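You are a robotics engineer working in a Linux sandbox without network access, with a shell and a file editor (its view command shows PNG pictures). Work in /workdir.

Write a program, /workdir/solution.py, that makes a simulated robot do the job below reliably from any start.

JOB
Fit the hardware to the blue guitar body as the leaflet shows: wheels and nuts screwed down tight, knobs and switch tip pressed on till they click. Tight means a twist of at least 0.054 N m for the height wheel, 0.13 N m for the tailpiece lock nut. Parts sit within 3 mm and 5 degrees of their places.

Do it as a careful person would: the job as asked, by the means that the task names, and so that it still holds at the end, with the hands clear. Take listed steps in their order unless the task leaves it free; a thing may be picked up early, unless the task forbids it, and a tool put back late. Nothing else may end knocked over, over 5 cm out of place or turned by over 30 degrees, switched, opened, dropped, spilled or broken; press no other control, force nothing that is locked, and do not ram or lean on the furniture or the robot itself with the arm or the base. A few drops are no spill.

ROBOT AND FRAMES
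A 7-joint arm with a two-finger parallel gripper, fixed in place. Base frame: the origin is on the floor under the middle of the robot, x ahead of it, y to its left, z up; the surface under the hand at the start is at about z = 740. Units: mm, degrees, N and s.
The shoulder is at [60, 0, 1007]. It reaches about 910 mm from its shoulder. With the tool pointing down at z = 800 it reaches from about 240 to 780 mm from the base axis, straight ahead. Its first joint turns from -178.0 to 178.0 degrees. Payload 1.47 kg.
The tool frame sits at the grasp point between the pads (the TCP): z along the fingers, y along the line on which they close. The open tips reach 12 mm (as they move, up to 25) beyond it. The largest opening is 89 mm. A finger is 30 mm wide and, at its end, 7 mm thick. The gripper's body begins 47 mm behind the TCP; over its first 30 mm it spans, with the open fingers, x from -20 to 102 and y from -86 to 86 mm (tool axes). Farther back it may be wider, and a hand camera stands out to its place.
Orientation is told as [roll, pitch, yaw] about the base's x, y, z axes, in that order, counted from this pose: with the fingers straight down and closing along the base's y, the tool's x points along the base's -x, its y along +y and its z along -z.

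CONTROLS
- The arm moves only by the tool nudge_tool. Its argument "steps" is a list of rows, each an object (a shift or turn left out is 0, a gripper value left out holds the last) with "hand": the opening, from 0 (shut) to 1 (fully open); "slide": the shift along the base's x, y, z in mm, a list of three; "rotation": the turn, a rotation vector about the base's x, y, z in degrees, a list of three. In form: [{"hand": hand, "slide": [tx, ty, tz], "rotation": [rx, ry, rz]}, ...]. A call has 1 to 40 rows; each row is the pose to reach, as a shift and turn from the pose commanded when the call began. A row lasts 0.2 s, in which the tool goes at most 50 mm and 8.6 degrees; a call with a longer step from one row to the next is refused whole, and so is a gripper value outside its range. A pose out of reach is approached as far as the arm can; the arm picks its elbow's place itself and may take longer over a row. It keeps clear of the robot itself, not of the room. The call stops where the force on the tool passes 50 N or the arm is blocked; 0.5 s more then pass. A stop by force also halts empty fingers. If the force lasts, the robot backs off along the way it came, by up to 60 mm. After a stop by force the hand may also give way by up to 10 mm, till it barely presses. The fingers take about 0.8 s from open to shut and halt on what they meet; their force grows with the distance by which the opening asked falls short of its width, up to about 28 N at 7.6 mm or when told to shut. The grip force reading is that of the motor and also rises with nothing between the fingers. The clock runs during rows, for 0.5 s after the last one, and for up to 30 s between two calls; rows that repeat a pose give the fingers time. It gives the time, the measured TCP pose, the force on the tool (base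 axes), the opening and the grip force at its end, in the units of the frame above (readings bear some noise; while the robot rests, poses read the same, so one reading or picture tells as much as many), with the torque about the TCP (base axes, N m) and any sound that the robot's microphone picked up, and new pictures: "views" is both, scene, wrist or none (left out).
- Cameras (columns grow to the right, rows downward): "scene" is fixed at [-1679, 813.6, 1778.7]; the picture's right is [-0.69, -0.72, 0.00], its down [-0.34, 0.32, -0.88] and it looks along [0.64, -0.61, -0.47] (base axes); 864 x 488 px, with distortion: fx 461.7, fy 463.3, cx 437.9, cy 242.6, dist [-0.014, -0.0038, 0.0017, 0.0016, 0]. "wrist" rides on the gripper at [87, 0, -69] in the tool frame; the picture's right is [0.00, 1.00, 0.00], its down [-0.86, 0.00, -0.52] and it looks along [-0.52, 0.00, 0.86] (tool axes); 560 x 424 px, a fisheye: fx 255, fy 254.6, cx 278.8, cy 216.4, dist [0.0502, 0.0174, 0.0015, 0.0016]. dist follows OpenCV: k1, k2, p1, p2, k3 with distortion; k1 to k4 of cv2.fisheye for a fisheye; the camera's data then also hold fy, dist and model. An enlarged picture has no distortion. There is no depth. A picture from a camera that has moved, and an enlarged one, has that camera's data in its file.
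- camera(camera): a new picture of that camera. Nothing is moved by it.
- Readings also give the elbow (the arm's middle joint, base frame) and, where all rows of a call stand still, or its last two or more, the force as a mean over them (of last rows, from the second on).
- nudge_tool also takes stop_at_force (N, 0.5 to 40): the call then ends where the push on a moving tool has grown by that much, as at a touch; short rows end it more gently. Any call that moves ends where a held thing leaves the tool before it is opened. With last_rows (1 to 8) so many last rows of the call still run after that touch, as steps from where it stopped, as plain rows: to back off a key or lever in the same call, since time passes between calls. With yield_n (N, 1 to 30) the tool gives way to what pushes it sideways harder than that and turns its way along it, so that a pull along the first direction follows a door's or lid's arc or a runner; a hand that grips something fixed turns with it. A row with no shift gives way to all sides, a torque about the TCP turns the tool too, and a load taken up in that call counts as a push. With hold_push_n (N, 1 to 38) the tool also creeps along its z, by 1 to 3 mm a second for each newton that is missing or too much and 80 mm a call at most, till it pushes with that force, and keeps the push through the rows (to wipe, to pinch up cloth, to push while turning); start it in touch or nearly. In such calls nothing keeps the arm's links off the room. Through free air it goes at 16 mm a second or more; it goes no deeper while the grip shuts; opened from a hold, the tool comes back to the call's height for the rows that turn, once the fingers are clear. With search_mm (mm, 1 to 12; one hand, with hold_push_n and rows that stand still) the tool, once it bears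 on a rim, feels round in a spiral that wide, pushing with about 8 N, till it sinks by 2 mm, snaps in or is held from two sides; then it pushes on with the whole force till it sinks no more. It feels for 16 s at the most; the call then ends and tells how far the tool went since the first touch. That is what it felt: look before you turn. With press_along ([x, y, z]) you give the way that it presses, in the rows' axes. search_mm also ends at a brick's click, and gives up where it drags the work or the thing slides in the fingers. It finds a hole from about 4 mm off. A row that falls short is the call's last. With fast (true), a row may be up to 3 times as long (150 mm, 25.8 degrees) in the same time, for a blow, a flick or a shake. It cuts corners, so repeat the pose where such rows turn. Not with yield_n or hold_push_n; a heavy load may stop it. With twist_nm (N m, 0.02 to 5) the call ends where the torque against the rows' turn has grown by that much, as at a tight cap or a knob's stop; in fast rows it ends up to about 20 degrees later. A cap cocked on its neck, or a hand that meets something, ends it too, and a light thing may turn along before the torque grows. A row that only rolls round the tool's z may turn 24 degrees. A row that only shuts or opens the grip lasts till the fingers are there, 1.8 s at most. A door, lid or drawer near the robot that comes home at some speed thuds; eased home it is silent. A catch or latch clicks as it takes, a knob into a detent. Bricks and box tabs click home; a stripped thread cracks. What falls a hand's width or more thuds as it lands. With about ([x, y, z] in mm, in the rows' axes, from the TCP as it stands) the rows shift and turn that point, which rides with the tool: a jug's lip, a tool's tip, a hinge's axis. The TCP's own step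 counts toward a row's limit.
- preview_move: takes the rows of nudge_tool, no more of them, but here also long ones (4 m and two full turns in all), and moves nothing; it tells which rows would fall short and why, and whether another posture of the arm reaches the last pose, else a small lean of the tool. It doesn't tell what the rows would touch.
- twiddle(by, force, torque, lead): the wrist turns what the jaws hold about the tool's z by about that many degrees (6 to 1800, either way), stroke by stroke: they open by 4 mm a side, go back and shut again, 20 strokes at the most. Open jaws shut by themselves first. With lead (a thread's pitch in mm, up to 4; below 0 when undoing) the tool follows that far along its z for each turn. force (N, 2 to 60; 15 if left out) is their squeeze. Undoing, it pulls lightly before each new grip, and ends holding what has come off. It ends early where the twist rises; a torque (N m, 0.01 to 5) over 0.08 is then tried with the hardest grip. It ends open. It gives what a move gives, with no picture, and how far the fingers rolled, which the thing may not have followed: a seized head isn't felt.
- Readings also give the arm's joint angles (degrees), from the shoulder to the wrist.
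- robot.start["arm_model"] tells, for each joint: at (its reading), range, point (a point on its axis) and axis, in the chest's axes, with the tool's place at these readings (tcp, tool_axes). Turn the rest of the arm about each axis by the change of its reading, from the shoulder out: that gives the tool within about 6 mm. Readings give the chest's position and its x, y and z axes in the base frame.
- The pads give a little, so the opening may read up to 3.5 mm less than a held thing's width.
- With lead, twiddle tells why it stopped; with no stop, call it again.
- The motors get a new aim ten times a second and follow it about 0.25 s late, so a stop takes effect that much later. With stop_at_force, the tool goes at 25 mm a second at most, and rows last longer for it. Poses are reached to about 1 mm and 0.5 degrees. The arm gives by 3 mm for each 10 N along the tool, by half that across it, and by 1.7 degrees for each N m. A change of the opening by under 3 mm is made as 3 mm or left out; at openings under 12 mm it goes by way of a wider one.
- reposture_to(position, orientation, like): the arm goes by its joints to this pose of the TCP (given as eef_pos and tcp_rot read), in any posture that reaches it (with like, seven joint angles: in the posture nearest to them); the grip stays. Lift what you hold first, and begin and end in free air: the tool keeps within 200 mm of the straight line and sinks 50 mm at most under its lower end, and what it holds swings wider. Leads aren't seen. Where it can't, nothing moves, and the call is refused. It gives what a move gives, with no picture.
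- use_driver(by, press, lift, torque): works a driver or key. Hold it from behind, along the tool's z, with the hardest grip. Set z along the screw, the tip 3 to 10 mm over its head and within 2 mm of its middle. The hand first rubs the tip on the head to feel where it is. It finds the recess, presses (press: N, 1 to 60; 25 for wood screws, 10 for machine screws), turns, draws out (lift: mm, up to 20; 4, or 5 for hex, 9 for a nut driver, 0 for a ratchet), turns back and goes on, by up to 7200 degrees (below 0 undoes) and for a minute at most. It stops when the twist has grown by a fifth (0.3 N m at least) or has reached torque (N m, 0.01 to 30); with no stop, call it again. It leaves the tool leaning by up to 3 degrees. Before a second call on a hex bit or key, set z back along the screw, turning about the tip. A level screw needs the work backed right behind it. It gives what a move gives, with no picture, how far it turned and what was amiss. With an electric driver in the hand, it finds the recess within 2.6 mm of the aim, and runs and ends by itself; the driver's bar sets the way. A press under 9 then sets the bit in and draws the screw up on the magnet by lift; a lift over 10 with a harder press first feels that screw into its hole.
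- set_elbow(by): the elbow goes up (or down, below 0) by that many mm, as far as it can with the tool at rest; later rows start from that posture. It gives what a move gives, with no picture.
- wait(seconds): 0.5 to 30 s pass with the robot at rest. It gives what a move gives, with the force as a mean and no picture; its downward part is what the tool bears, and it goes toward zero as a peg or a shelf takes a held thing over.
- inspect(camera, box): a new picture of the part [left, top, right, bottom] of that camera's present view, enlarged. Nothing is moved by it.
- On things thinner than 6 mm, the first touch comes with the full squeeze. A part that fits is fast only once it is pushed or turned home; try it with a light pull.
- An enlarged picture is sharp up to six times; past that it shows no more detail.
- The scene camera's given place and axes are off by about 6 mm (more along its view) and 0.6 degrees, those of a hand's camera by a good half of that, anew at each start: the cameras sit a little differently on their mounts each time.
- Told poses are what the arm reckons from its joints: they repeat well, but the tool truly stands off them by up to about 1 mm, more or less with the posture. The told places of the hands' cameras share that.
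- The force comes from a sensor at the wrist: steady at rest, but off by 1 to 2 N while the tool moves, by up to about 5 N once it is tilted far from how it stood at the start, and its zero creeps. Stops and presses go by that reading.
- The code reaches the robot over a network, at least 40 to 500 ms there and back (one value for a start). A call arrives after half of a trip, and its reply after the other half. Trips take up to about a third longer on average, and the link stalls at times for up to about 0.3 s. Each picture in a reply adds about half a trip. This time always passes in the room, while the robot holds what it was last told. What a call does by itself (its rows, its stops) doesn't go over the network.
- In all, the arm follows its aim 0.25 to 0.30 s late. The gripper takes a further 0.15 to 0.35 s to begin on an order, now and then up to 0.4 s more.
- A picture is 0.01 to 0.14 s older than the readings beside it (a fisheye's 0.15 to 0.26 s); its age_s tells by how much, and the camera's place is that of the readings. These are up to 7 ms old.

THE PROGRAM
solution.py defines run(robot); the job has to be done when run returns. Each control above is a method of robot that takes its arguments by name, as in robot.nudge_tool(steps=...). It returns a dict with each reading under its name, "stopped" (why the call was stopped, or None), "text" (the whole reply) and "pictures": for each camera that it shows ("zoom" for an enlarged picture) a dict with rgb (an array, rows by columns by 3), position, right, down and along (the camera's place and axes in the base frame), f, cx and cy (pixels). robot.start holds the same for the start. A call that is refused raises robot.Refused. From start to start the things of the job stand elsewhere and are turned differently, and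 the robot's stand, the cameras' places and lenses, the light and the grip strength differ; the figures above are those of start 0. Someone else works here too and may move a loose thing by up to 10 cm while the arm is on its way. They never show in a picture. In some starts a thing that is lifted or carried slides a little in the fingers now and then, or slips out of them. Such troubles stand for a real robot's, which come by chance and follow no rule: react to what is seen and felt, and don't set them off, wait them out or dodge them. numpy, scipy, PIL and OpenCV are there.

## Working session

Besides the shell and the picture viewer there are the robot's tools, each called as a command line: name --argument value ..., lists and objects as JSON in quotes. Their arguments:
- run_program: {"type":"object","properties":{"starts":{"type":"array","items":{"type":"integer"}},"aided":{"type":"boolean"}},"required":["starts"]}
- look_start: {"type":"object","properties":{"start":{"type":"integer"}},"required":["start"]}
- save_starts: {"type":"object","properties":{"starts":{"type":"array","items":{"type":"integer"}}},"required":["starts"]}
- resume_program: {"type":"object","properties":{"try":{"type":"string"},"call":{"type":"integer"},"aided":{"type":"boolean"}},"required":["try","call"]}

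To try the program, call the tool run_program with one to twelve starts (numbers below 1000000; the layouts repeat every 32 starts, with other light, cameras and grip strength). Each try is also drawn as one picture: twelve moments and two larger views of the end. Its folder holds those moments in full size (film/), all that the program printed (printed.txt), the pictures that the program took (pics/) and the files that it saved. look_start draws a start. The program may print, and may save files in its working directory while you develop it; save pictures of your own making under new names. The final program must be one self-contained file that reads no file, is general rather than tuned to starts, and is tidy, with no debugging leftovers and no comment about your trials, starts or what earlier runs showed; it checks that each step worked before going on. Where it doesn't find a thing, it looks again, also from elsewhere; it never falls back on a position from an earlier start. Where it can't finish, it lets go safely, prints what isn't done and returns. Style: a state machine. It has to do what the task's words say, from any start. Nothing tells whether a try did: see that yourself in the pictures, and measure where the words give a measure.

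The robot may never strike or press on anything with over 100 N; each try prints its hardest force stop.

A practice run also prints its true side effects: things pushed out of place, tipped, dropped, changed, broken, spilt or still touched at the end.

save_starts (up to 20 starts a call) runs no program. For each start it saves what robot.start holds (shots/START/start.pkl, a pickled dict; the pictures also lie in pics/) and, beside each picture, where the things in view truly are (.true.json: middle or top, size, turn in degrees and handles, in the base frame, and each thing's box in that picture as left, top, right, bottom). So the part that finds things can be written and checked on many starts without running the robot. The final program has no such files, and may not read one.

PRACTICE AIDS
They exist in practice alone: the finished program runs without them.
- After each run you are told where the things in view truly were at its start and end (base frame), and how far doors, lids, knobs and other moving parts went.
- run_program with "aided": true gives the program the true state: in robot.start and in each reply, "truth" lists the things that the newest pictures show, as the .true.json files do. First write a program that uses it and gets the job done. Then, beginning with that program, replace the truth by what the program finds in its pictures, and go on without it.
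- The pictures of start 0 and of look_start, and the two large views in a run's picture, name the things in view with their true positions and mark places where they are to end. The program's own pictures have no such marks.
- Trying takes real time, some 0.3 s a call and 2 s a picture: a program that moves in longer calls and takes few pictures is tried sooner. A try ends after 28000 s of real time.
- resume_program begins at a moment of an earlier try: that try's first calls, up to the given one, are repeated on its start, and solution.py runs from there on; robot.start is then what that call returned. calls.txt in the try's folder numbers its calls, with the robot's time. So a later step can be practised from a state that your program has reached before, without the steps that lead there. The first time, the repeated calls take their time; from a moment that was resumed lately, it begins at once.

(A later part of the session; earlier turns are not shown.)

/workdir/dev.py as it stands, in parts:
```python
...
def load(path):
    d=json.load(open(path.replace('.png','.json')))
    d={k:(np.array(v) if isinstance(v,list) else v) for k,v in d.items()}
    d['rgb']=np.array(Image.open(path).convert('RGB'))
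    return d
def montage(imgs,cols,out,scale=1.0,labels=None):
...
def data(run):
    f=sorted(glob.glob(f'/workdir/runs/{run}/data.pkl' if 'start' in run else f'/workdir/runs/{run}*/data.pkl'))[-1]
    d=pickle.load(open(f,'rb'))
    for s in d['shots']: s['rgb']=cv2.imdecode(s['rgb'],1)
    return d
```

```bash
cd /workdir && cat src/f_world.py src/g_eyes.py mk.sh devrun.py dev.py devv.py p_collect.py
```

```text
# ---------------------------------------------------------------- what stands where

MAP_LOW, MAP_SIZE = np.array([-700.0, -400.0]), (1400, 1000)
LEAFLET_HALF, LEAFLET_RISE, LEAFLET_RUN, LEAFLET_DEPTH = 210.0, 265.0, 150.0, 195.0


class Part:
    def __init__(self, kind, pose, fitted=False):
        self.kind, self.pose, self.fitted = kind, pose, fitted

    @property
    def centre(self):
        return self.pose @ self.kind.middle


class Relief:
    """The height of everything, on a millimetre grid that lies along the work board."""

    def __init__(self, board, heights):
        self.board, self.heights, self.grown = board, heights, {}

    def cells(self, points):
        return self.board.local(points)[..., :2] - MAP_LOW

    def at(self, points, margin=0):
        if margin not in self.grown:
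            disc = cv2.getStructuringElement(cv2.MORPH_ELLIPSE if margin < 5 else cv2.MORPH_RECT, (2 * margin + 1,) * 2)
            self.grown[margin] = cv2.dilate(self.heights, disc)
        cell = np.clip(np.rint(self.cells(points)).astype(int), 0, np.subtract(MAP_SIZE, 1))
        return self.grown[margin][cell[..., 1], cell[..., 0]]

    def clearance(self, points, margin=0):
        return (points[..., 2] - self.at(points, margin)).min(-1)

    def fill(self, outline, height):
        cv2.fillPoly(self.heights, [np.rint(self.cells(outline) * 16).astype(np.int32)], float(height), shift=4)

    def add(self, solid, pose):
        """Raises the relief to a solid's upper side."""
        hull = pose @ solid.hull()
        planes = ConvexHull(np.column_stack([self.cells(hull), hull[:, 2]])).equations
        low = np.clip(np.floor(self.cells(hull).min(0)).astype(int), 0, MAP_SIZE)
        high = np.clip(np.ceil(self.cells(hull).max(0)).astype(int) + 1, 0, MAP_SIZE)
        patch = self.heights[low[1]:high[1], low[0]:high[0]]
        if patch.size:
            inside = np.zeros(patch.shape, np.uint8)
            cv2.fillConvexPoly(inside, cv2.convexHull(np.rint((self.cells(hull) - low) * 16).astype(np.int32)), 1, shift=4)
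            roofs = np.unique(planes[planes[:, 2] > 0.15].round(4), axis=0)
            cells = np.dstack(np.meshgrid(np.arange(low[0], high[0]), np.arange(low[1], high[1])))
            top = (-(cells @ roofs[:, :2].T + roofs[:, 3]) / roofs[:, 2]).min(-1)
            np.maximum(patch, np.where(inside > 0, top, 0), out=patch, casting="unsafe")

    def hides(self, points, eye):
        """Which points have something between them and an eye."""
        rays = unit(eye - points)
        way = points[:, None] + rays[:, None] * np.r_[2:20:1.5, 20:100:4][:, None]
        return (way[..., 2] < self.at(way) - 1.0).any(1)


def level(outline, z=0.0):
    return np.column_stack([outline, np.full(len(outline), z)])


def rectangle(half, at=(0, 0), z=0.0):
    return level(np.array([(1, 1), (-1, 1), (-1, -1), (1, -1)]) * half + at, z)


class World:
    """The body, the work board (top face), the leaflet (front edge) and the parts as last seen."""

    def __init__(self, body):
        self.body = body
        self.board = body @ Pose((1, 0, -BODY_HEIGHT))
        self.leaflet = None
        self.parts = []

    @property
    def bench(self):
        return self.board.p[2] - BOARD_HEIGHT

    def relief(self, without=(), bare=False):
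        """Everything but the given parts; if bare, only the broad surfaces."""
        relief = Relief(self.board, np.full(MAP_SIZE[::-1], self.bench, np.float32))
        relief.fill(self.board @ rectangle(np.subtract(BOARD_HALF, 0.5)), self.board.p[2])
        relief.fill(self.body @ level(BODY_OUTLINE), self.body.p[2])
        if self.leaflet is not None:
            for rise in np.arange(0, LEAFLET_RISE + 1, 5.0):
                front = max(rise - 5, 0) * LEAFLET_RUN / LEAFLET_RISE
                half = (LEAFLET_HALF + 3, (LEAFLET_DEPTH - front) / 2)
                relief.fill(self.leaflet @ rectangle(half, (0, front + half[1])), self.bench + rise)
        if bare:
            return relief
        for at, solids in FITTINGS:
            for solid in solids:
                relief.add(solid, self.body @ Pose((*at, 0)))
        for at, _, solids in STANDS:
            for solid in solids:
                relief.add(solid, self.board @ Pose((*at, 0)))
        for part in self.parts:
            if part not in without:
                for solid in part.kind.solids:
                    relief.add(solid, part.pose)
        return relief


def hand_clearance(relief, tool, opening, margin=1):
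    """How far the finger ends stay above things, and the rest of the hand (with more room round it)."""
    ends, rest = hand_points(round(opening))
    return min(relief.clearance(tool @ ends, margin), relief.clearance(tool @ rest, 8) - 4)


# ---------------------------------------------------------------- looking


class Eyes:
    """The hand's camera: where to put it, and its pictures."""

    def __init__(self, robot, arm):
        self.robot, self.arm = robot, arm
        picture = robot.start["pictures"]["wrist"]
        self.lens = {key: picture[key] for key in ("f", "fy", "cx", "cy", "dist")}
        self.size = np.array(picture["rgb"].shape[1::-1])
        self.told = arm.tool.inverse() @ Pose(picture["position"], np.array([picture[k] for k in ("right", "down", "along")]).T)
        self.mount = Pose()
        self.grip_offset = np.zeros(3)

    def fisheye(self, local):
        """Pixels in the plain picture of points in the camera's axes."""
        off = np.hypot(local[..., 0], local[..., 1])[..., None] + 1e-9
        theta = np.arctan2(off, local[..., 2:])
        bent = theta * (1 + sum(k * theta ** (2 * i + 2) for i, k in enumerate(self.lens["dist"])))
        return local[..., :2] / off * bent * [self.lens["f"], self.lens["fy"]] + [self.lens["cx"], self.lens["cy"]]

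    def in_sight(self, tool, points, opening):
        """The share of points that the camera sees past the hand."""
        local = tool.local(points)
        pixels = self.fisheye(self.told.local(local))
        inside = (pixels > 12).all(1) & (pixels < self.size - 12).all(1) & (np.linalg.norm(pixels - self.size / 2, axis=1) < 230)
        boxes = hand_boxes(opening)[:10]
        rays = (local - self.told.p)[:, None]
        rays = np.where(np.abs(rays) < 1e-9, 1e-9, rays)
        a, b = (boxes[:, 0] - self.told.p) / rays, (boxes[:, 1] - self.told.p) / rays
        blocked = (np.minimum(a, b).max(-1) < np.maximum(a, b).min(-1)).any(1)
        return (inside & ~blocked & (pixels[:, 1] < 385)).mean()

    def stance(self, relief, eye, points, opening=FULL_OPENING):
        """A tool pose with the camera at eye and the points in sight, or None."""
        outward = np.cross(heading(self.arm.azimuth(eye)), Z)
        now = self.arm.roll_of(self.arm.tool)
        choices = []
        for lean in (0, 15, 30, 45):
            for roll in [now, *range(-150, 151, 15)]:
                R = hand_axes(self.arm.azimuth(eye) - roll, outward * lean)
                tool = Pose(eye - R @ self.told.p, R)
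                seen = self.in_sight(tool, points, opening)
                choices.append((abs(roll - now) + 0.3 * abs(roll) + 5 * lean + 1500 * (1 - seen), seen, tool))
        for _, seen, tool in sorted(choices, key=lambda choice: choice[0]):
            near = np.linalg.norm((tool.p - self.arm.shoulder)[:2]) < 195
            if seen > 0.6 and not near and hand_clearance(relief, tool, opening, 8) > 12 and self.arm.posture(tool, 12) is not None:
                return tool
        return None

    def shoot(self, points):
        """An enlarged picture round some points, from where the hand is."""
        pixels = self.fisheye((self.arm.tool @ self.told @ self.mount).local(points))
        middle, half = (pixels.max(0) + pixels.min(0)) / 2, max(np.ptp(pixels, axis=0).max() / 2, 40)
        low = np.clip(middle - half, 0, self.size - 40)
        box = np.r_[low, np.clip(middle + half, low + 40, self.size)]
        view = View(self.robot.inspect(camera="wrist", box=[int(b) for b in box])["pictures"]["zoom"], self.mount)
        view.tool, view.opening = self.arm.tool, self.arm.opening
        return view


def ball(centre, radius):
    return centre + radius * np.vstack([np.eye(3), -np.eye(3), [np.zeros(3)]])


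def travel(arm, relief, goal, opening=None, load=None, room=14.0):
    """Goes up, across and down to a pose, no higher than the way needs. load: points of a held thing, in tool axes."""
    widths = {round(arm.opening), round(arm.opening if opening is None else opening)}

    def lack(pose):
        clear = min(hand_clearance(relief, pose, width, 8) for width in widths)
        if load is not None:
            clear = min(clear, relief.clearance(pose @ load, 8))
        return max(room - clear, 0)

    count = int(np.linalg.norm(goal.p - arm.tool.p) / 12 + abs(arm.roll_of(goal) - arm.roll_of(arm.tool)) / 8) + 2
    way = [arm.between(arm.tool, goal, i / count) for i in range(count + 1)]
    for pose in way[1:-1]:
        out = (pose.p - arm.shoulder) * [1, 1, 0]
        pose.p += unit(out) * max(215 - np.linalg.norm(out), 0)
    lifts = np.array([lack(pose) for pose in way])
    heights = np.array([pose.p[2] for pose in way]) + lifts
    heights = np.minimum(np.maximum.accumulate(heights), np.maximum.accumulate(heights[::-1])[::-1])
    heights = np.maximum.reduce([heights, np.r_[heights[0], heights[:-1]], np.r_[heights[1:], heights[-1]]])
    way = [Pose([*pose.p[:2], z], pose.R) for pose, z in zip(way, heights)]
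    if opening is not None and lifts[0] > 0:
        arm.move(way[0])
    arm.move(*way[:-1:3], way[-1], goal, opening=opening)


#!/bin/bash
# usage: mk.sh [dev program]  -> solution.py
cd /workdir
if [ -n "$1" ]; then cat src/[a-y]_*.py devrun.py "$1" > solution.py; else cat src/*.py > solution.py; fi
python3 -c "import ast;ast.parse(open('solution.py').read())"
import pickle
np.set_printoptions(precision=2,suppress=True,linewidth=200)
SHOTS=[]; TRUTH={}; TAG=['']
class Spy:
    """dev wrapper: records pictures and truth"""
    def __init__(s,robot): s.r=robot; s.start=robot.start; s.Refused=robot.Refused; s.n=0; s.last=robot.start; s.see(robot.start)
    def see(s,r):
        for t in r.get('truth') or []: TRUTH[(t['name'],tuple(t['centre']))]=t
        if 'eef_pos' in r: s.last=r
        for k,p in (r.get('pictures') or {}).items():
            if k!='scene': SHOTS.append(dict(p,rgb=cv2.imencode('.png',p['rgb'])[1],tag=TAG[0],cam=k,call=s.n,eef=s.last['eef_pos'],rpy=s.last['tcp_rot'],width=s.last['gripper_width']))
        return r
    def __getattr__(s,name):
        def call(**kw):
            s.n+=1; return s.see(getattr(s.r,name)(**kw))
        return call
def save(**kw): pickle.dump(dict(shots=SHOTS,truth=list(TRUTH.values()),**kw),open('data.pkl','wb'))
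KINDS={'amber speed knob':AMBER_KNOB,'black speed knob':BLACK_KNOB,'black humbucker':BLACK_HUMBUCKER,'gold humbucker':GOLD_HUMBUCKER,'saddle bridge':BRIDGE,'tailpiece':TAILPIECE,'tailpiece lock nut':NUT,'switch tip':SWITCH_TIP,'height wheel':WHEEL,'tailpiece spacer':SPACER,'pickup ring':PICKUP_RING,'switch ring':SWITCH_RING}
import numpy as np, json, glob, cv2, os
from PIL import Image
def load(path):
    d=json.load(open(path.replace('.png','.json')))
    d={k:(np.array(v) if isinstance(v,list) else v) for k,v in d.items()}
    d['rgb']=np.array(Image.open(path).convert('RGB'))
    return d
def montage(imgs,cols,out,scale=1.0,labels=None):
    imgs=[np.ascontiguousarray(i) for i in imgs]
    h=max(i.shape[0] for i in imgs); w=max(i.shape[1] for i in imgs)
    rows=(len(imgs)+cols-1)//cols
    M=np.zeros((rows*h,cols*w,3),np.uint8)
    for k,i in enumerate(imgs):
        if i.ndim==2: i=np.dstack([i]*3)
        M[k//cols*h:k//cols*h+i.shape[0],k%cols*w:k%cols*w+i.shape[1]]=i
    if scale!=1: M=cv2.resize(M,None,fx=scale,fy=scale,interpolation=cv2.INTER_AREA)
    if labels:
        for k,l in enumerate(labels):
            cv2.putText(M,str(l),(int(k%cols*w*scale)+3,int(k//cols*h*scale)+14),0,0.45,(255,255,0),1,cv2.LINE_AA)
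    Image.fromarray(M).save(out)
import pickle
def data(run):
    f=sorted(glob.glob(f'/workdir/runs/{run}/data.pkl' if 'start' in run else f'/workdir/runs/{run}*/data.pkl'))[-1]
    d=pickle.load(open(f,'rb'))
    for s in d['shots']: s['rgb']=cv2.imdecode(s['rgb'],1)
    return d
from dev import *
exec(open('/workdir/src/a_geom.py').read()); exec(open('/workdir/src/b_shape.py').read()); exec(open('/workdir/src/c_vision.py').read())
def draw(view, items, crop=None, up=1):
    im=view.rgb.copy()
    if up!=1: im=cv2.resize(im,None,fx=up,fy=up,interpolation=cv2.INTER_CUBIC)
    for e,p in items:
        i,w=facing_edges(e,p,view); uv=(view.project(p@e.point[i])+.5)*up-.5
        for u in uv:
            if np.abs(u).max()<5000: cv2.circle(im,(int(round(u[0]*16)),int(round(u[1]*16))),16,(255,0,0),-1,cv2.LINE_AA,4)
    return im
def ortho(view,pose,u0,u1,v0,v1,res):
    U,V=np.meshgrid(np.arange(u0,u1,res),np.arange(v1,v0,-res))
    uv=view.project(pose@np.dstack([U,V,0*U])).astype('f4')
    return cv2.remap(view.rgb,uv,None,cv2.INTER_CUBIC)
def run(robot):
    robot=Spy(robot); arm=Arm(robot); eyes=Eyes(robot,arm)
    n,L=min(LAYOUTS.items(),key=lambda kv:np.linalg.norm(np.subtract(kv[1]['eef'],arm.tool.p)))
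    bx,by,yaw=L['board']; board=Pose([bx,by,753],turn(Z,yaw)); w=World(board@Pose([-1,0,44]))
    lf=[t for t in L['things'] if 'leaflet' in t[0]]
    w.leaflet=Pose([*lf[0][1][:2],740],turn(Z,lf[0][2]))@Pose([0,-96.5,0]) if lf else board@Pose([90,200,-13])
    rel=w.relief(); log=[]
    def look(eye,pts,tag):
        t=eyes.stance(rel,eye,pts)
        if t is None: print('no stance',tag); return
        try: travel(arm,rel,t,opening=FULL_OPENING)
        except Trouble as e: print(tag,e,arm.joints,arm.posture(t)); return
        log.append((tag,arm.joints,arm.posture(t))); TAG[0]=tag; return eyes.shoot(pts)
    grid=lambda u0,u1,v0,v1,z=0: board@level(np.dstack(np.meshgrid(np.linspace(u0,u1,5),np.linspace(v0,v1,5))).reshape(-1,2),z)
    look(board@[0,30,400],grid(-230,250,-170,280,30),'body')
    TAG[0]='leaflet'; eyes.shoot(w.leaflet@np.array([[-30,0,0],[200,0,0],[200,50,90],[-30,50,90.]]))
    for k,(e,pts) in enumerate((([0,0,200],grid(-130,170,-140,100,50)),)):
        for roll in (-100,20,140):
            t=Pose(board@[20,0,190],hand_axes(arm.azimuth(board.p)-roll)); travel(arm,rel,t); TAG[0]='cal'
            eyes.shoot(grid(-130,30,-50,100,50)); eyes.shoot(grid(-10,170,-140,50,50))
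    t=Pose(board@[40,60,110],hand_axes(yaw+180+20)); travel(arm,rel,t); TAG[0]='fingers'
    for o in (FULL_OPENING,20):
        arm.grip(o); eyes.shoot(arm.tool@np.array([[x,y*(o/2+18),z] for x in(-16,16) for y in(-1,1) for z in(-15,30)]))
    if n in('4','6'):
        TAG[0]='scene'; sc=robot.start['pictures']['scene']
        for y in (0,90):
            q=arm.tool.p+[0,0,110]-sc['position']; travel(arm,rel,Pose(arm.tool.p,hand_axes(bearing(q)+y)),opening=FULL_OPENING)
            u=np.array([q@sc['right'],q@sc['down']])/(q@sc['along'])*sc['f']+[sc['cx'],sc['cy']]
            robot.inspect(camera='scene',box=[int(u[0]-45),int(u[1]-45),int(u[0]+45),int(u[1]+45)])
    for (u,v),(u0,u1,v0,v1) in (((170,-140),(40,300,-235,-30)),((370,-110),(260,510,-235,10)),((370,100),(260,510,-20,230)),((170,140),(40,300,-30,240)),
                   ((-360,100),(-540,-190,-30,240)),((-330,-110),(-540,-110,-235,30))):
        look(board@[u,v,290],grid(u0,u1,v0,v1),'survey')
    things=[t for t in L['things'] if t[0] in KINDS]
    seen=set()
    for i,(name,c,y,tilt) in sorted(enumerate(things),key=lambda t:arm.azimuth(np.array(t[1][1])),reverse=True):
        k=KINDS[name]; c=np.array(c,float)
        if k in(WHEEL,SPACER,PICKUP_RING,SWITCH_RING):
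            if k in seen: continue
            seen.add(k)
        pts=ball(c,k.radius+12); ring=c+np.array([heading(a)*k.half[0] for a in range(0,360,45)])-[0,0,4]
        base=yaw_and_lean(arm.tool.R)[0]
        for j,a in enumerate((0,120,240)):
            for off,up in ((75,185),(50,195),(25,200),(0,215)):
                eye=c+heading(base+a)*off+[0,0,up]
                if rel.hides(ring,eye).mean()<.4 and eyes.stance(rel,eye,pts) is not None: break
            look(eye,pts,f'part{i}')
    print('swivel max',np.abs([l[1][2] for l in log]).max(), 'j7 diff',np.abs([l[1][6]-l[2][6] for l in log]).max())
    save(things=things,layout=n,log=log)
```

```bash
cd /workdir && ls runs runs/012*; python3 -c "
from dev import *
np.set_printoptions(precision=0,suppress=True,linewidth=200)
d=data('012')
for l in d['log']: print(l[0],l[1],l[2])
print([ (s['tag']) for s in d['shots']])
"; ls runs/012*/pics | head -20; cat runs/012*/printed.txt | head
```

```text
runs:
002_start1
003_start12
004_start12
005_start3
006_start0
006_start1
006_start2
006_start4
006_start5
006_start6
006_start7
006_start8
007_start10
007_start11
007_start12
007_start13
007_start14
007_start15
007_start3
007_start9
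008_start12
009_start12
010_start12
011_start12
012_start6

runs/012_start6:
calls.txt
data.pkl
film
film.png
pics
printed.txt
solution.py
body [ 22. -30.  16. 141.  11.  38.  10.] [ 40. -28.   0. 141.  -3.  37.  20.]
survey [-10. -38.   8. 156.  10.  47. -46.] [ -2. -38.  -0. 156.   3.  47. -40.]
survey [-17.  -2.   3. 125.   2.  42. -48.] [-15.  -2.   0. 125.   3.  42. -48.]
survey [ -6.  25.   9.  91.  -3.  50. -32.] [  2.  24.   0.  91.   1.  50. -35.]
survey [  2.  11.  17. 110.  -3.  44. -33.] [ 18.  11.   0. 110.   2.  44. -36.]
survey [ 35.  11.  44. 113. -13.  44.  43.] [ 78.   8.  -0. 114.  -2.  43.  36.]
survey [ 50. -38.  38. 150.  29.  49.  15.] [ 90. -30.   0. 151.  -3.  44.  39.]
part5 [ 36.  17.  60. 122. -20.  51.  59.] [ 94.   9.  -0. 123.   0.  49.  45.]
part5 [  2.  10. 100. 135. -14.  48.  11.] [101.  -2.   0. 136.   0.  46.  -0.]
part5 [-38.  26. 130. 158. -43.  30.  69.] [ 96. -18.   0. 161.  -5.  22.  41.]
part4 [ 58.  50.  44.  72. -34.  71.  60.] [85. 42. -0. 73.  0. 65. 43.]
part4 [ 37.  41.  63. 100. -40.  64.   9.] [ 87.  24.   0. 102.  -0.  54. -17.]
part4 [ 45.  30.  48. 104. -26.  58.  85.] [ 86.  22.  -0. 105.   0.  53.  68.]
part1 [ 45.  30.  45. 101. -24.  59.  92.] [ 83.  23.  -0. 102.   0.  56.  76.]
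part1 [ 40.  28.  59. 111. -29.  57.  54.] [ 93.  16.  -0. 112.   0.  52.  35.]
part1 [ 53.  21.  41. 111. -17.  54. 140.] [ 90.  16.  -0. 111.   0.  53. 128.]
part0 [ 61.  52.  28.  58. -22.  75. 144.] [ 75.  49.  -0.  59.   0.  72. 134.]
part0 [ 63.  56.  40.  56. -33.  78.  80.] [83. 50. -0. 57.  0. 73. 66.]
part0 [ 20.  41.  68. 102. -42.  66. -24.] [ 75.  20.   0. 105.  -0.  55. -51.]
part2 [ 18.  47.  61.  88. -43.  71. -33.] [ 61.  30.   0.  90.  -0.  60. -58.]
part2 [ -0.  49.  72.  97. -49.  72. -84.] [  53.   24.    0.  100.   -0.   56. -113.]
part2 [  9.  42.  58.  92. -38.  68. -12.] [ 52.  27.   0.  95.  -0.  58. -34.]
part16 [ -6.  54.  46.  68. -38.  73. -21.] [ 21.  45.   0.  69.  -0.  66. -39.]
part16 [-24.  51.  54.  80. -42.  70. -76.] [ 11.  37.   0.  82.  -0.  61. -98.]
part16 [-10.  60.  43.  53. -37.  78. -36.] [ 10.  52.   0.  56.  -0.  72. -50.]
part15 [-16.  51.  49.  72. -38.  73. -37.] [ 14.  41.   0.  74.  -0.  65. -56.]
part15 [-42.  31.  60. 108. -32.  59. -42.] [ 10.  17.   0. 110.  -0.  52. -64.]
part15 [-30.  38.  47.  91. -30.  64. -16.] [  6.  29.   0.  93.  -0.  58. -34.]
part13 [-20.  47.  45.  76. -33.  70. -21.] [ 10.  39.   0.  77.  -0.  64. -38.]
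part13 [-44.  26.  59. 113. -27.  56. -26.] [  9.  15.   0. 114.  -0.  51. -45.]
part13 [-36.  31.  46. 101. -25.  59.  -1.] [  2.  23.   0. 102.  -0.  55. -17.]
part12 [-35. -34.  42. 159.  29.  51. -45.] [  5. -26.   0. 161.  -0.  46. -22.]
part12 [ -17.  -40.   21.  168.   16.   51. -107.] [  1. -38.   0. 168.  -0.  50. -95.]
part12 [-16. -41.  30. 166.  24.  53.  59.] [ 11. -37.  -0. 168.   0.  49.  77.]
part6 [-28.  20.  34. 110. -13.  53.  96.] [  4.  17.  -0. 110.   0.  53.  86.]
part6 [-23.  20.  43. 112. -17.  54.  80.] [ 16.  15.  -0. 112.   0.  52.  68.]
part6 [-26.   2.  41. 130.  -2.  48. 103.] [ 15.   2.  -0. 130.   0.  48. 101.]
part14 [-18.  39.  28.  81. -19.  65. 119.] [  2.  35.  -0.  83.   0.  62. 109.]
part14 [-11.  44.  35.  76. -26.  68.  96.] [12. 39. -0. 77.  0. 64. 82.]
part14 [-17.  26.  35. 103. -18.  56. 126.] [ 13.  22.  -0. 103.   0.  55. 114.]
part9 [-29.  14.  28. 116.  -8.  51. 128.] [ -3.  13.  -0. 116.   0.  51. 123.]
part9 [-22.  24.  36. 105. -17.  56. 111.] [ 10.  20.  -0. 106.   0.  54.  99.]
part9 [-22.   6.  36. 126.  -5.  49. 132.] [ 13.   5.  -0. 126.   0.  49. 129.]
part17 [-12.  62.  26.  43. -24.  79. 105.] [-1. 59.  0. 44.  0. 77. 97.]
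part17 [-11.  63.  31.  49. -33.  60.  62.] [ 3. 59. -0. 52. -2. 54. 51.]
part17 [-38.  43.  50.  90. -35.  64.   4.] [  0.  31.   0.  92.  -0.  57. -17.]
part10 [-122.   22.  116.  146.  -26.   48.   -1.] [ -6. -10.   0. 147.  -0.  43. -21.]
part10 [-143.   51.  132.  165.  -41.   62.   -8.] [ -8. -37.   0. 168.  -0.  49. -40.]
part10 [-150.   40.  126.  158.  -40.   56.   11.] [-22. -26.   0. 160.  -0.  45. -19.]
part8 [-54.  38.  55.  96. -34.  64.  -1.] [-11.  26.   0.  98.  -0.  57. -23.]
part8 [-79.  20.  75. 125. -25.  52.  -8.] [ -7.   5.   0. 126.  -0.  49. -27.]
part8 [-74.  16.  63. 123. -18.  51.  31.] [-13.   7.   0. 123.   0.  49.  18.]
['', 'body', 'leaflet', 'cal', 'cal', 'cal', 'cal', 'cal', 'cal', 'fingers', 'fingers', 'scene', 'scene', 'survey', 'survey', 'survey', 'survey', 'survey', 'survey', 'part5', 'part5', 'part5', 'part4', 'part4', 'part4', 'part1', 'part1', 'part1', 'part0', 'part0', 'part0', 'part2', 'part2', 'part2', 'part16', 'part16', 'part16', 'part15', 'part15', 'part15', 'part13', 'part13', 'part13', 'part12', 'part12', 'part12', 'part6', 'part6', 'part6', 'part14', 'part14', 'part14', 'part9', 'part9', 'part9', 'part17', 'part17', 'part17', 'part10', 'part10', 'part10', 'part8', 'part8', 'part8']
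000_scene.json
000_scene.png
000_wrist.json
000_wrist.png
003_zoom.json
003_zoom.png
004_zoom.json
004_zoom.png
007_zoom.json
007_zoom.png
008_zoom.json
008_zoom.png
011_zoom.json
011_zoom.png
012_zoom.json
012_zoom.png
015_zoom.json
015_zoom.png
016_zoom.json
016_zoom.png
swivel max 132.3 j7 diff 31.853127436668665
```

View /workdir/start0/pics/000_wrist.png

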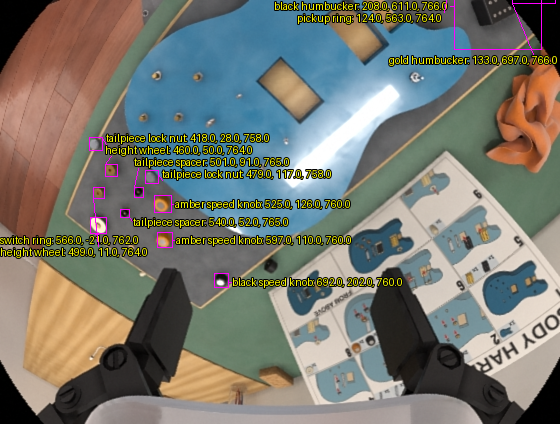

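```bash
cd /workdir && python3 -c "
from dev import *
d=data('012')
S=d['shots']
montage([s['rgb'] for s in S if s['tag'] in ('body','leaflet','scene','fingers')],3,'/tmp/a.png',0.8)
montage([s['rgb'] for s in S if s['tag'] in ('survey',)],3,'/tmp/b.png',0.9)
print([(i,t[0],t[3]) for i,t in enumerate(d['things'])])
"
```

```text
[(0, 'gold humbucker', 0), (1, 'pickup ring', 0), (2, 'black humbucker', 0), (3, 'pickup ring', 0), (4, 'saddle bridge', 15), (5, 'tailpiece', 0), (6, 'tailpiece spacer', 0), (7, 'tailpiece spacer', 0), (8, 'switch ring', 0), (9, 'height wheel', 0), (10, 'tailpiece lock nut', 180), (11, 'height wheel', 0), (12, 'tailpiece lock nut', 180), (13, 'amber speed knob', 0), (14, 'amber speed knob', 0), (15, 'black speed knob', 0), (16, 'black speed knob', 0), (17, 'switch tip', 89)]
```

View /tmp/a.png

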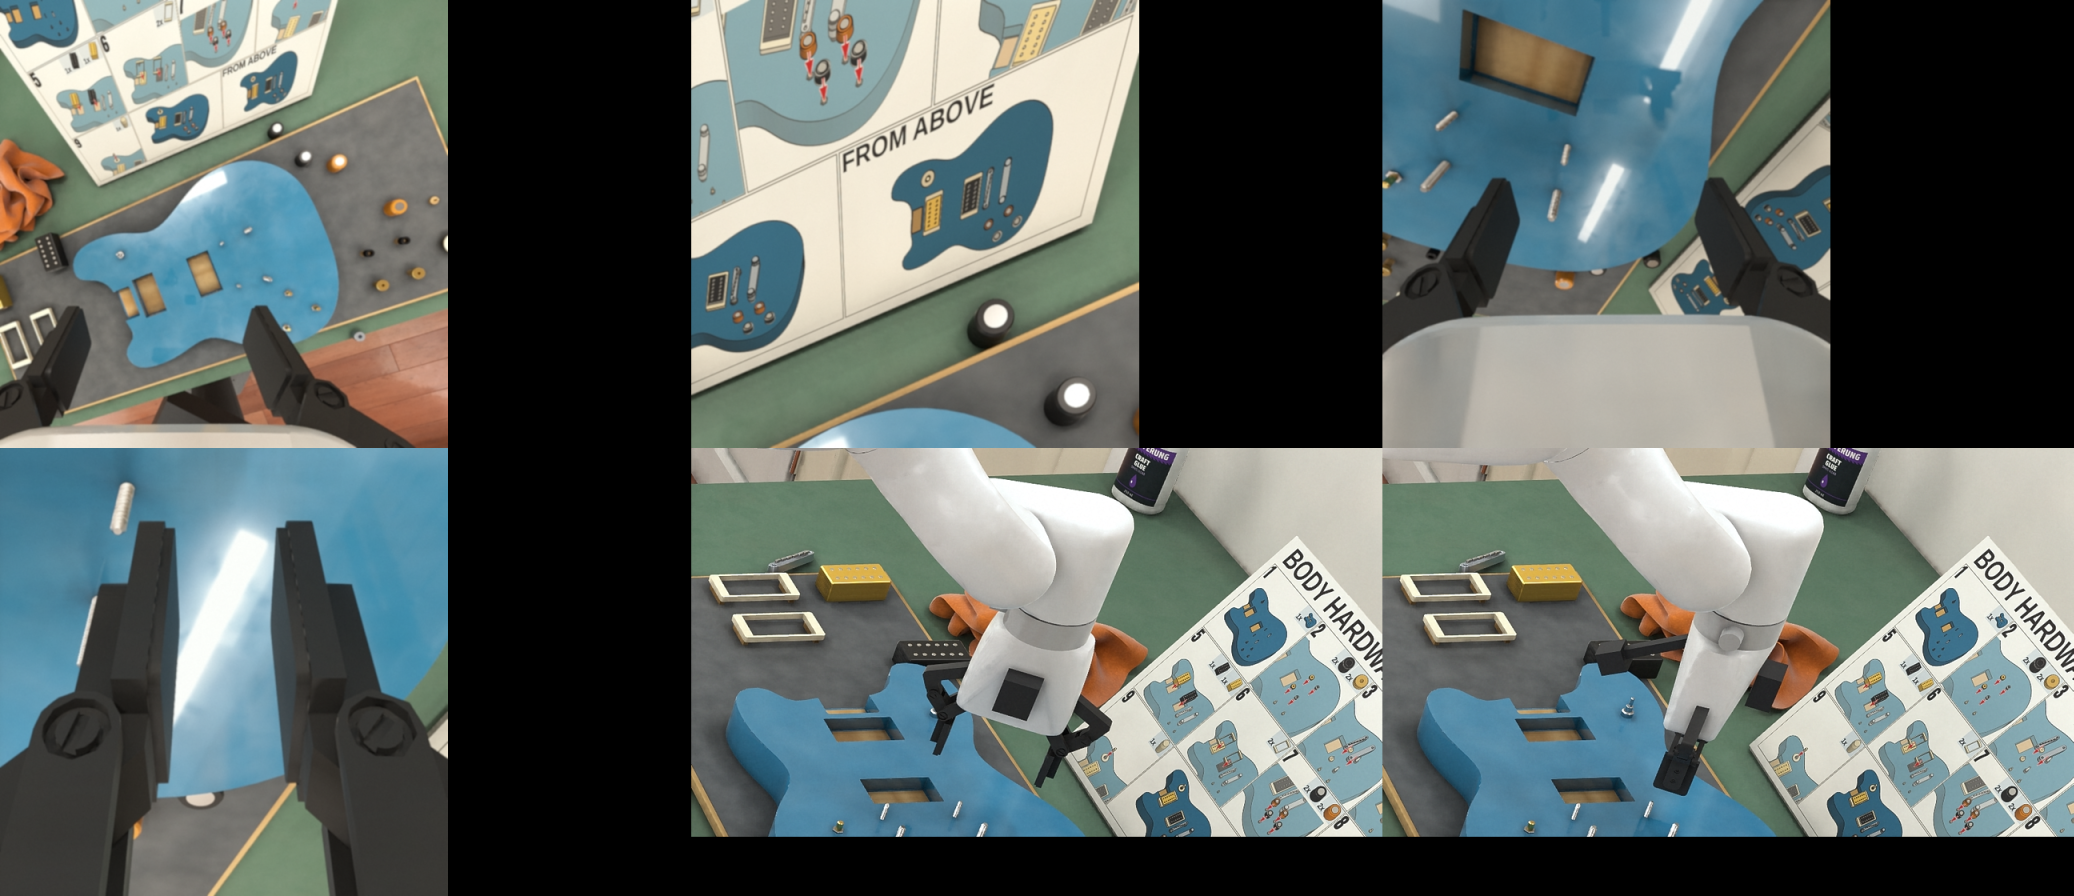

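View /tmp/b.png

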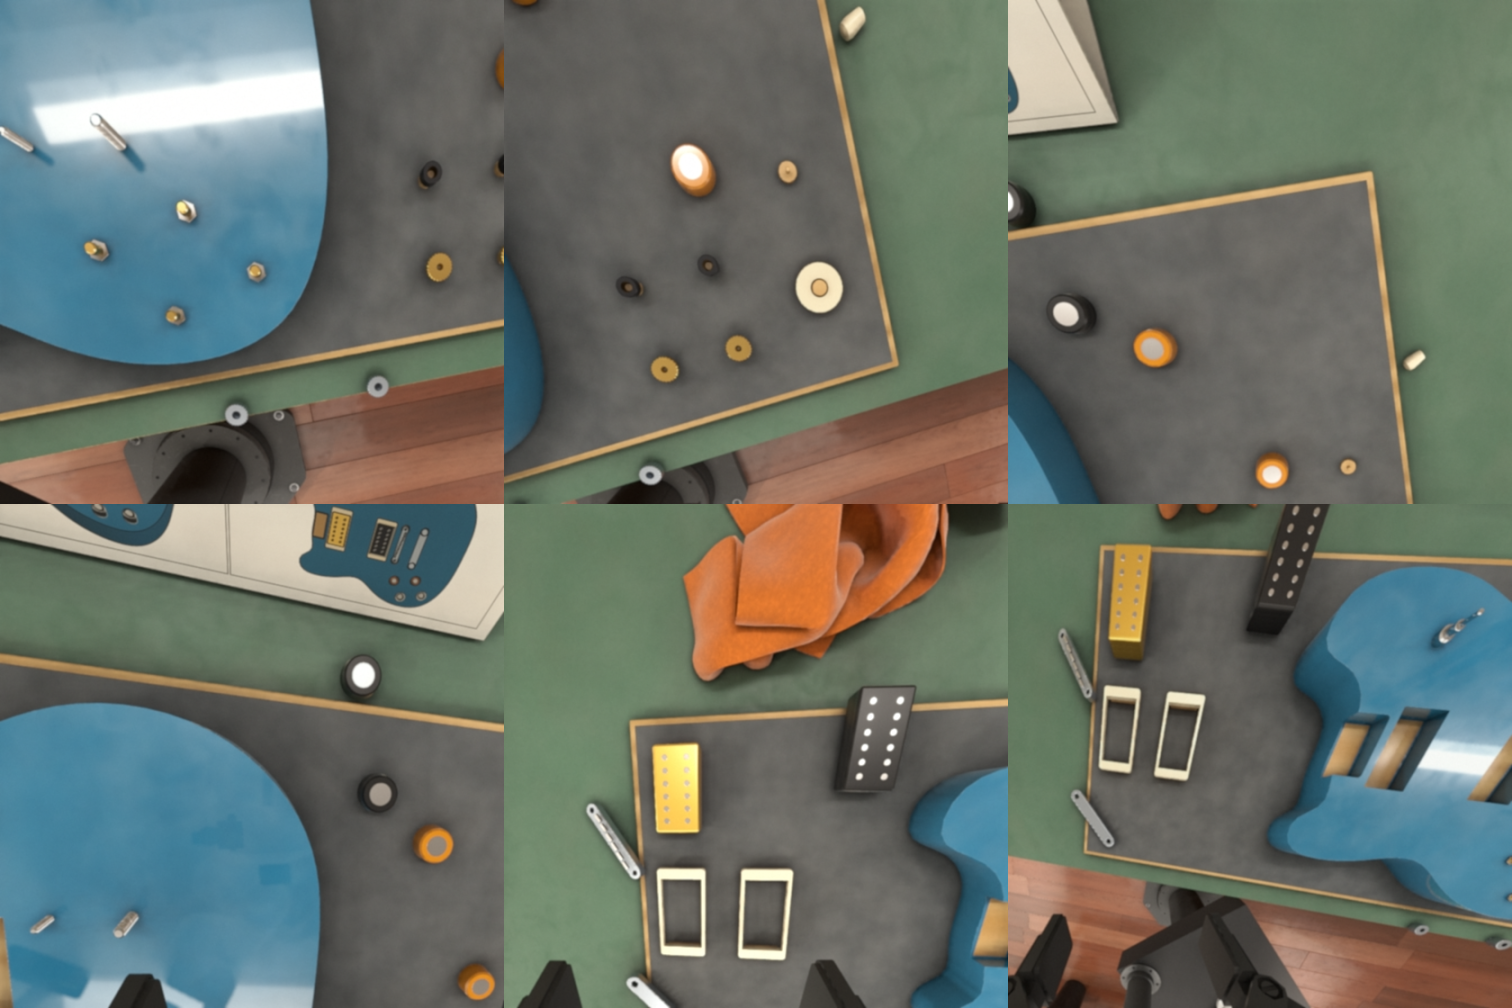

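```bash
cd /workdir && python3 -c "
from dev import *
d=data('012')
S=d['shots']
sel=[s for s in S if s['tag'] in ('part10','part12','part17','part4','part16')]
montage([s['rgb'] for s in sel],6,'/tmp/a.png',0.55,[s['tag'] for s in sel])
"
```

```text
(no output)
```

View /tmp/a.png

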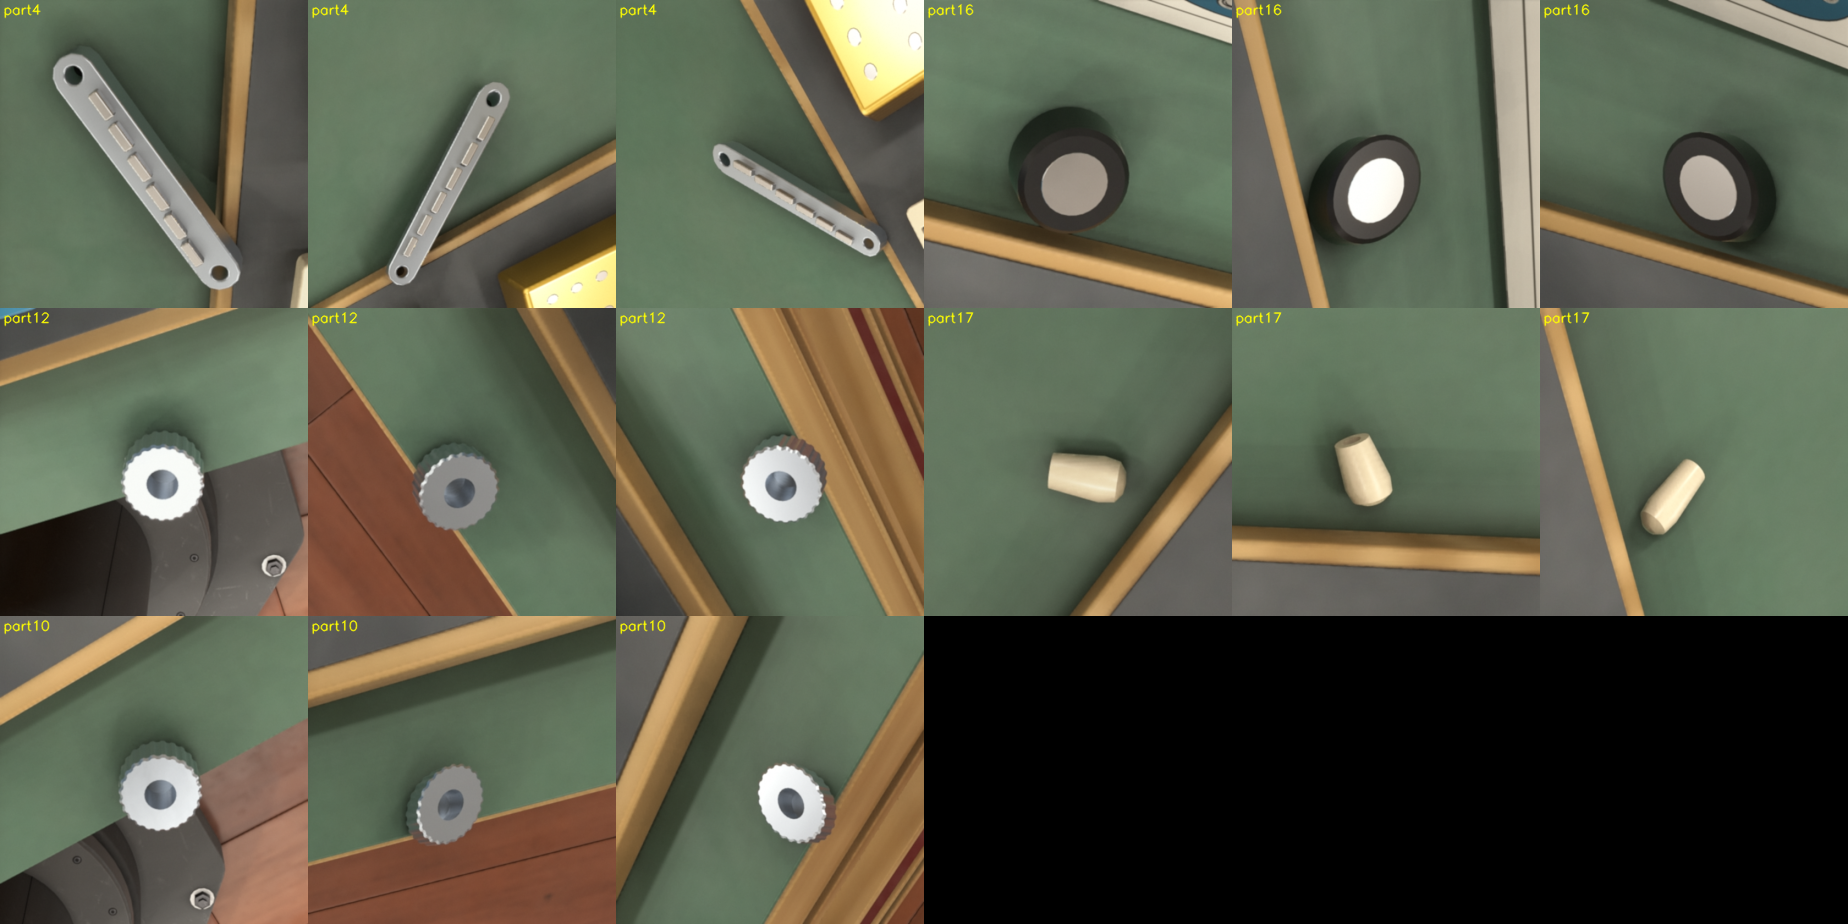

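```bash
cd /workdir && python3 -c "
import json,glob
for f in glob.glob('shots/12/pics/*true.json'):
    print(f)
    d=json.load(open(f))
    for t in (d if isinstance(d,list) else d.get('things',d)): print(json.dumps(t)[:420])
"; tail -30 runs/012_start6/calls.txt | cut -c1-200; cat start0/pics/000_wrist.json | head -50 | tr -d '\n '
```

```text
shots/12/pics/000_wrist.true.json
{"name": "gold humbucker", "centre": [527.0, 368.0, 766.0], "size": [38.0, 70.0, 27.0], "yaw": -156.0, "tilt": 0, "foot_top_z": [753.0, 780.0], "box": [534, 189, 563, 217]}
{"name": "pickup ring", "centre": [436.0, 340.0, 764.0], "size": [46.0, 91.0, 7.0], "yaw": -90.0, "tilt": 0, "foot_top_z": [761.0, 768.0], "box": [540, 145, 573, 189]}
{"name": "black humbucker", "centre": [551.0, 260.0, 766.0], "size": [38.0, 70.0, 27.0], "yaw": -90.0, "tilt": 0, "foot_top_z": [753.0, 780.0], "box": [505, 196, 533, 228]}
{"name": "pickup ring", "centre": [436.0, 260.0, 764.0], "size": [46.0, 91.0, 7.0], "yaw": -90.0, "tilt": 0, "foot_top_z": [761.0, 768.0], "box": [520, 141, 555, 188]}
{"name": "saddle bridge", "centre": [319.0, 354.0, 760.0], "size": [13.0, 86.0, 14.0], "yaw": 31.0, "tilt": 0, "foot_top_z": [753.0, 766.0], "box": [558, 101, 592, 137]}
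{"name": "tailpiece", "centre": [321.0, 270.0, 758.0], "size": [18.0, 100.0, 11.0], "yaw": -90.0, "tilt": 0, "foot_top_z": [753.0, 764.0], "box": [535, 81, 574, 144]}
{"name": "tailpiece spacer", "centre": [368.0, -340.0, 765.0], "size": [13.0, 13.0, 8.0], "yaw": -90.0, "tilt": 0, "foot_top_z": [761.0, 769.0], "box": [249, 101, 258, 110]}
{"name": "tailpiece spacer", "centre": [368.0, -395.0, 765.0], "size": [13.0, 13.0, 8.0], "yaw": -90.0, "tilt": 0, "foot_top_z": [761.0, 769.0], "box": [212, 102, 223, 112]}
{"name": "switch ring", "centre": [336.0, -465.0, 762.0], "size": [34.0, 34.0, 2.0], "yaw": -90.0, "tilt": 0, "foot_top_z": [761.0, 763.0], "box": [161, 77, 184, 101]}
{"name": "height wheel", "centre": [311.0, -340.0, 764.0], "size": [18.0, 18.0, 7.0], "yaw": -90.0, "tilt": 0, "foot_top_z": [761.0, 768.0], "box": [246, 60, 259, 73]}
{"name": "tailpiece lock nut", "centre": [326.0, -305.0, 758.0], "size": [17.0, 17.0, 11.0], "yaw": 107.0, "tilt": 0, "foot_top_z": [753.0, 764.0], "box": [271, 71, 283, 82]}
{"name": "height wheel", "centre": [311.0, -395.0, 764.0], "size": [18.0, 18.0, 7.0], "yaw": -90.0, "tilt": 0, "foot_top_z": [761.0, 768.0], "box": [208, 62, 222, 75]}
{"name": "tailpiece lock nut", "centre": [437.0, -385.0, 758.0], "size": [17.0, 17.0, 11.0], "yaw": -40.0, "tilt": 0, "foot_top_z": [753.0, 764.0], "box": [223, 142, 234, 154]}
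{"name": "amber speed knob", "centre": [274.0, -402.0, 760.0], "size": [25.0, 25.0, 14.0], "yaw": -1.0, "tilt": 0, "foot_top_z": [753.0, 767.0], "box": [200, 35, 221, 54]}
{"name": "amber speed knob", "centre": [407.0, -332.0, 760.0], "size": [25.0, 25.0, 14.0], "yaw": -46.0, "tilt": 0, "foot_top_z": [753.0, 767.0], "box": [252, 120, 268, 138]}
{"name": "black speed knob", "centre": [455.0, -315.0, 760.0], "size": [25.0, 25.0, 14.0], "yaw": -117.0, "tilt": 0, "foot_top_z": [753.0, 767.0], "box": [263, 150, 279, 166]}
shots/12/pics/000_scene.true.json
{"name": "gold humbucker", "centre": [527.0, 368.0, 766.0], "size": [38.0, 70.0, 27.0], "yaw": -156.0, "tilt": 0, "foot_top_z": [753.0, 780.0], "box": [641, 128, 658, 141]}
{"name": "pickup ring", "centre": [436.0, 340.0, 764.0], "size": [46.0, 91.0, 7.0], "yaw": -90.0, "tilt": 0, "foot_top_z": [761.0, 768.0], "box": [625, 135, 645, 143]}
{"name": "black humbucker", "centre": [551.0, 260.0, 766.0], "size": [38.0, 70.0, 27.0], "yaw": -90.0, "tilt": 0, "foot_top_z": [753.0, 780.0], "box": [654, 142, 671, 151]}
{"name": "pickup ring", "centre": [436.0, 260.0, 764.0], "size": [46.0, 91.0, 7.0], "yaw": -90.0, "tilt": 0, "foot_top_z": [761.0, 768.0], "box": [630, 144, 651, 152]}
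{"name": "saddle bridge", "centre": [319.0, 354.0, 760.0], "size": [13.0, 86.0, 14.0], "yaw": 31.0, "tilt": 0, "foot_top_z": [753.0, 766.0], "box": [609, 136, 619, 144]}
{"name": "tailpiece", "centre": [321.0, 270.0, 758.0], "size": [18.0, 100.0, 11.0], "yaw": -90.0, "tilt": 0, "foot_top_z": [753.0, 764.0], "box": [608, 147, 627, 151]}
{"name": "tailpiece spacer", "centre": [368.0, -340.0, 765.0], "size": [13.0, 13.0, 8.0], "yaw": -90.0, "tilt": 0, "foot_top_z": [761.0, 769.0]}
{"name": "tailpiece spacer", "centre": [368.0, -395.0, 765.0], "size": [13.0, 13.0, 8.0], "yaw": -90.0, "tilt": 0, "foot_top_z": [761.0, 769.0]}
{"name": "switch ring", "centre": [336.0, -465.0, 762.0], "size": [34.0, 34.0, 2.0], "yaw": -90.0, "tilt": 0, "foot_top_z": [761.0, 763.0], "box": [680, 257, 688, 264]}
{"name": "height wheel", "centre": [311.0, -340.0, 764.0], "size": [18.0, 18.0, 7.0], "yaw": -90.0, "tilt": 0, "foot_top_z": [761.0, 768.0]}
{"name": "tailpiece lock nut", "centre": [326.0, -305.0, 758.0], "size": [17.0, 17.0, 11.0], "yaw": 107.0, "tilt": 0, "foot_top_z": [753.0, 764.0]}
{"name": "height wheel", "centre": [311.0, -395.0, 764.0], "size": [18.0, 18.0, 7.0], "yaw": -90.0, "tilt": 0, "foot_top_z": [761.0, 768.0]}
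{"name": "tailpiece lock nut", "centre": [437.0, -385.0, 758.0], "size": [17.0, 17.0, 11.0], "yaw": -40.0, "tilt": 0, "foot_top_z": [753.0, 764.0]}
{"name": "amber speed knob", "centre": [274.0, -402.0, 760.0], "size": [25.0, 25.0, 14.0], "yaw": -1.0, "tilt": 0, "foot_top_z": [753.0, 767.0], "box": [659, 246, 667, 253]}
{"name": "amber speed knob", "centre": [407.0, -332.0, 760.0], "size": [25.0, 25.0, 14.0], "yaw": -46.0, "tilt": 0, "foot_top_z": [753.0, 767.0], "box": [683, 232, 690, 239]}
{"name": "black speed knob", "centre": [455.0, -315.0, 760.0], "size": [25.0, 25.0, 14.0], "yaw": -117.0, "tilt": 0, "foot_top_z": [753.0, 767.0], "box": [692, 229, 698, 234]}
95 195.2 s nudge_tool
96 195.6 s inspect
97 199.0 s nudge_tool
98 199.3 s inspect
99 201.7 s nudge_tool
100 202.0 s inspect
101 204.8 s nudge_tool
102 205.1 s inspect
103 208.6 s nudge_tool
104 208.9 s inspect
105 211.5 s nudge_tool
106 211.8 s inspect
107 215.4 s nudge_tool
108 215.7 s inspect
109 219.4 s nudge_tool
110 219.7 s inspect
111 224.5 s nudge_tool
112 224.8 s inspect
113 228.1 s nudge_tool
114 228.4 s inspect
115 231.0 s nudge_tool
116 231.4 s inspect
117 234.4 s nudge_tool
118 234.8 s inspect
119 238.3 s nudge_tool
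120 238.6 s inspect
121 241.0 s nudge_tool
122 241.3 s inspect
123 244.6 s nudge_tool
124 244.9 s inspect
{"position":[346.2,314.6,1099.7],"right":[0.0003,1.0,0.0002],"down":[0.8563,-0.0004,0.5164],"along":[0.5164,-0.0,-0.8563],"f":255.0,"cx":278.8,"cy":216.4,"fy":254.6,"dist":[0.0502,0.0174,0.0015,0.0016],"model":"fisheye","age_s":0.244}
```

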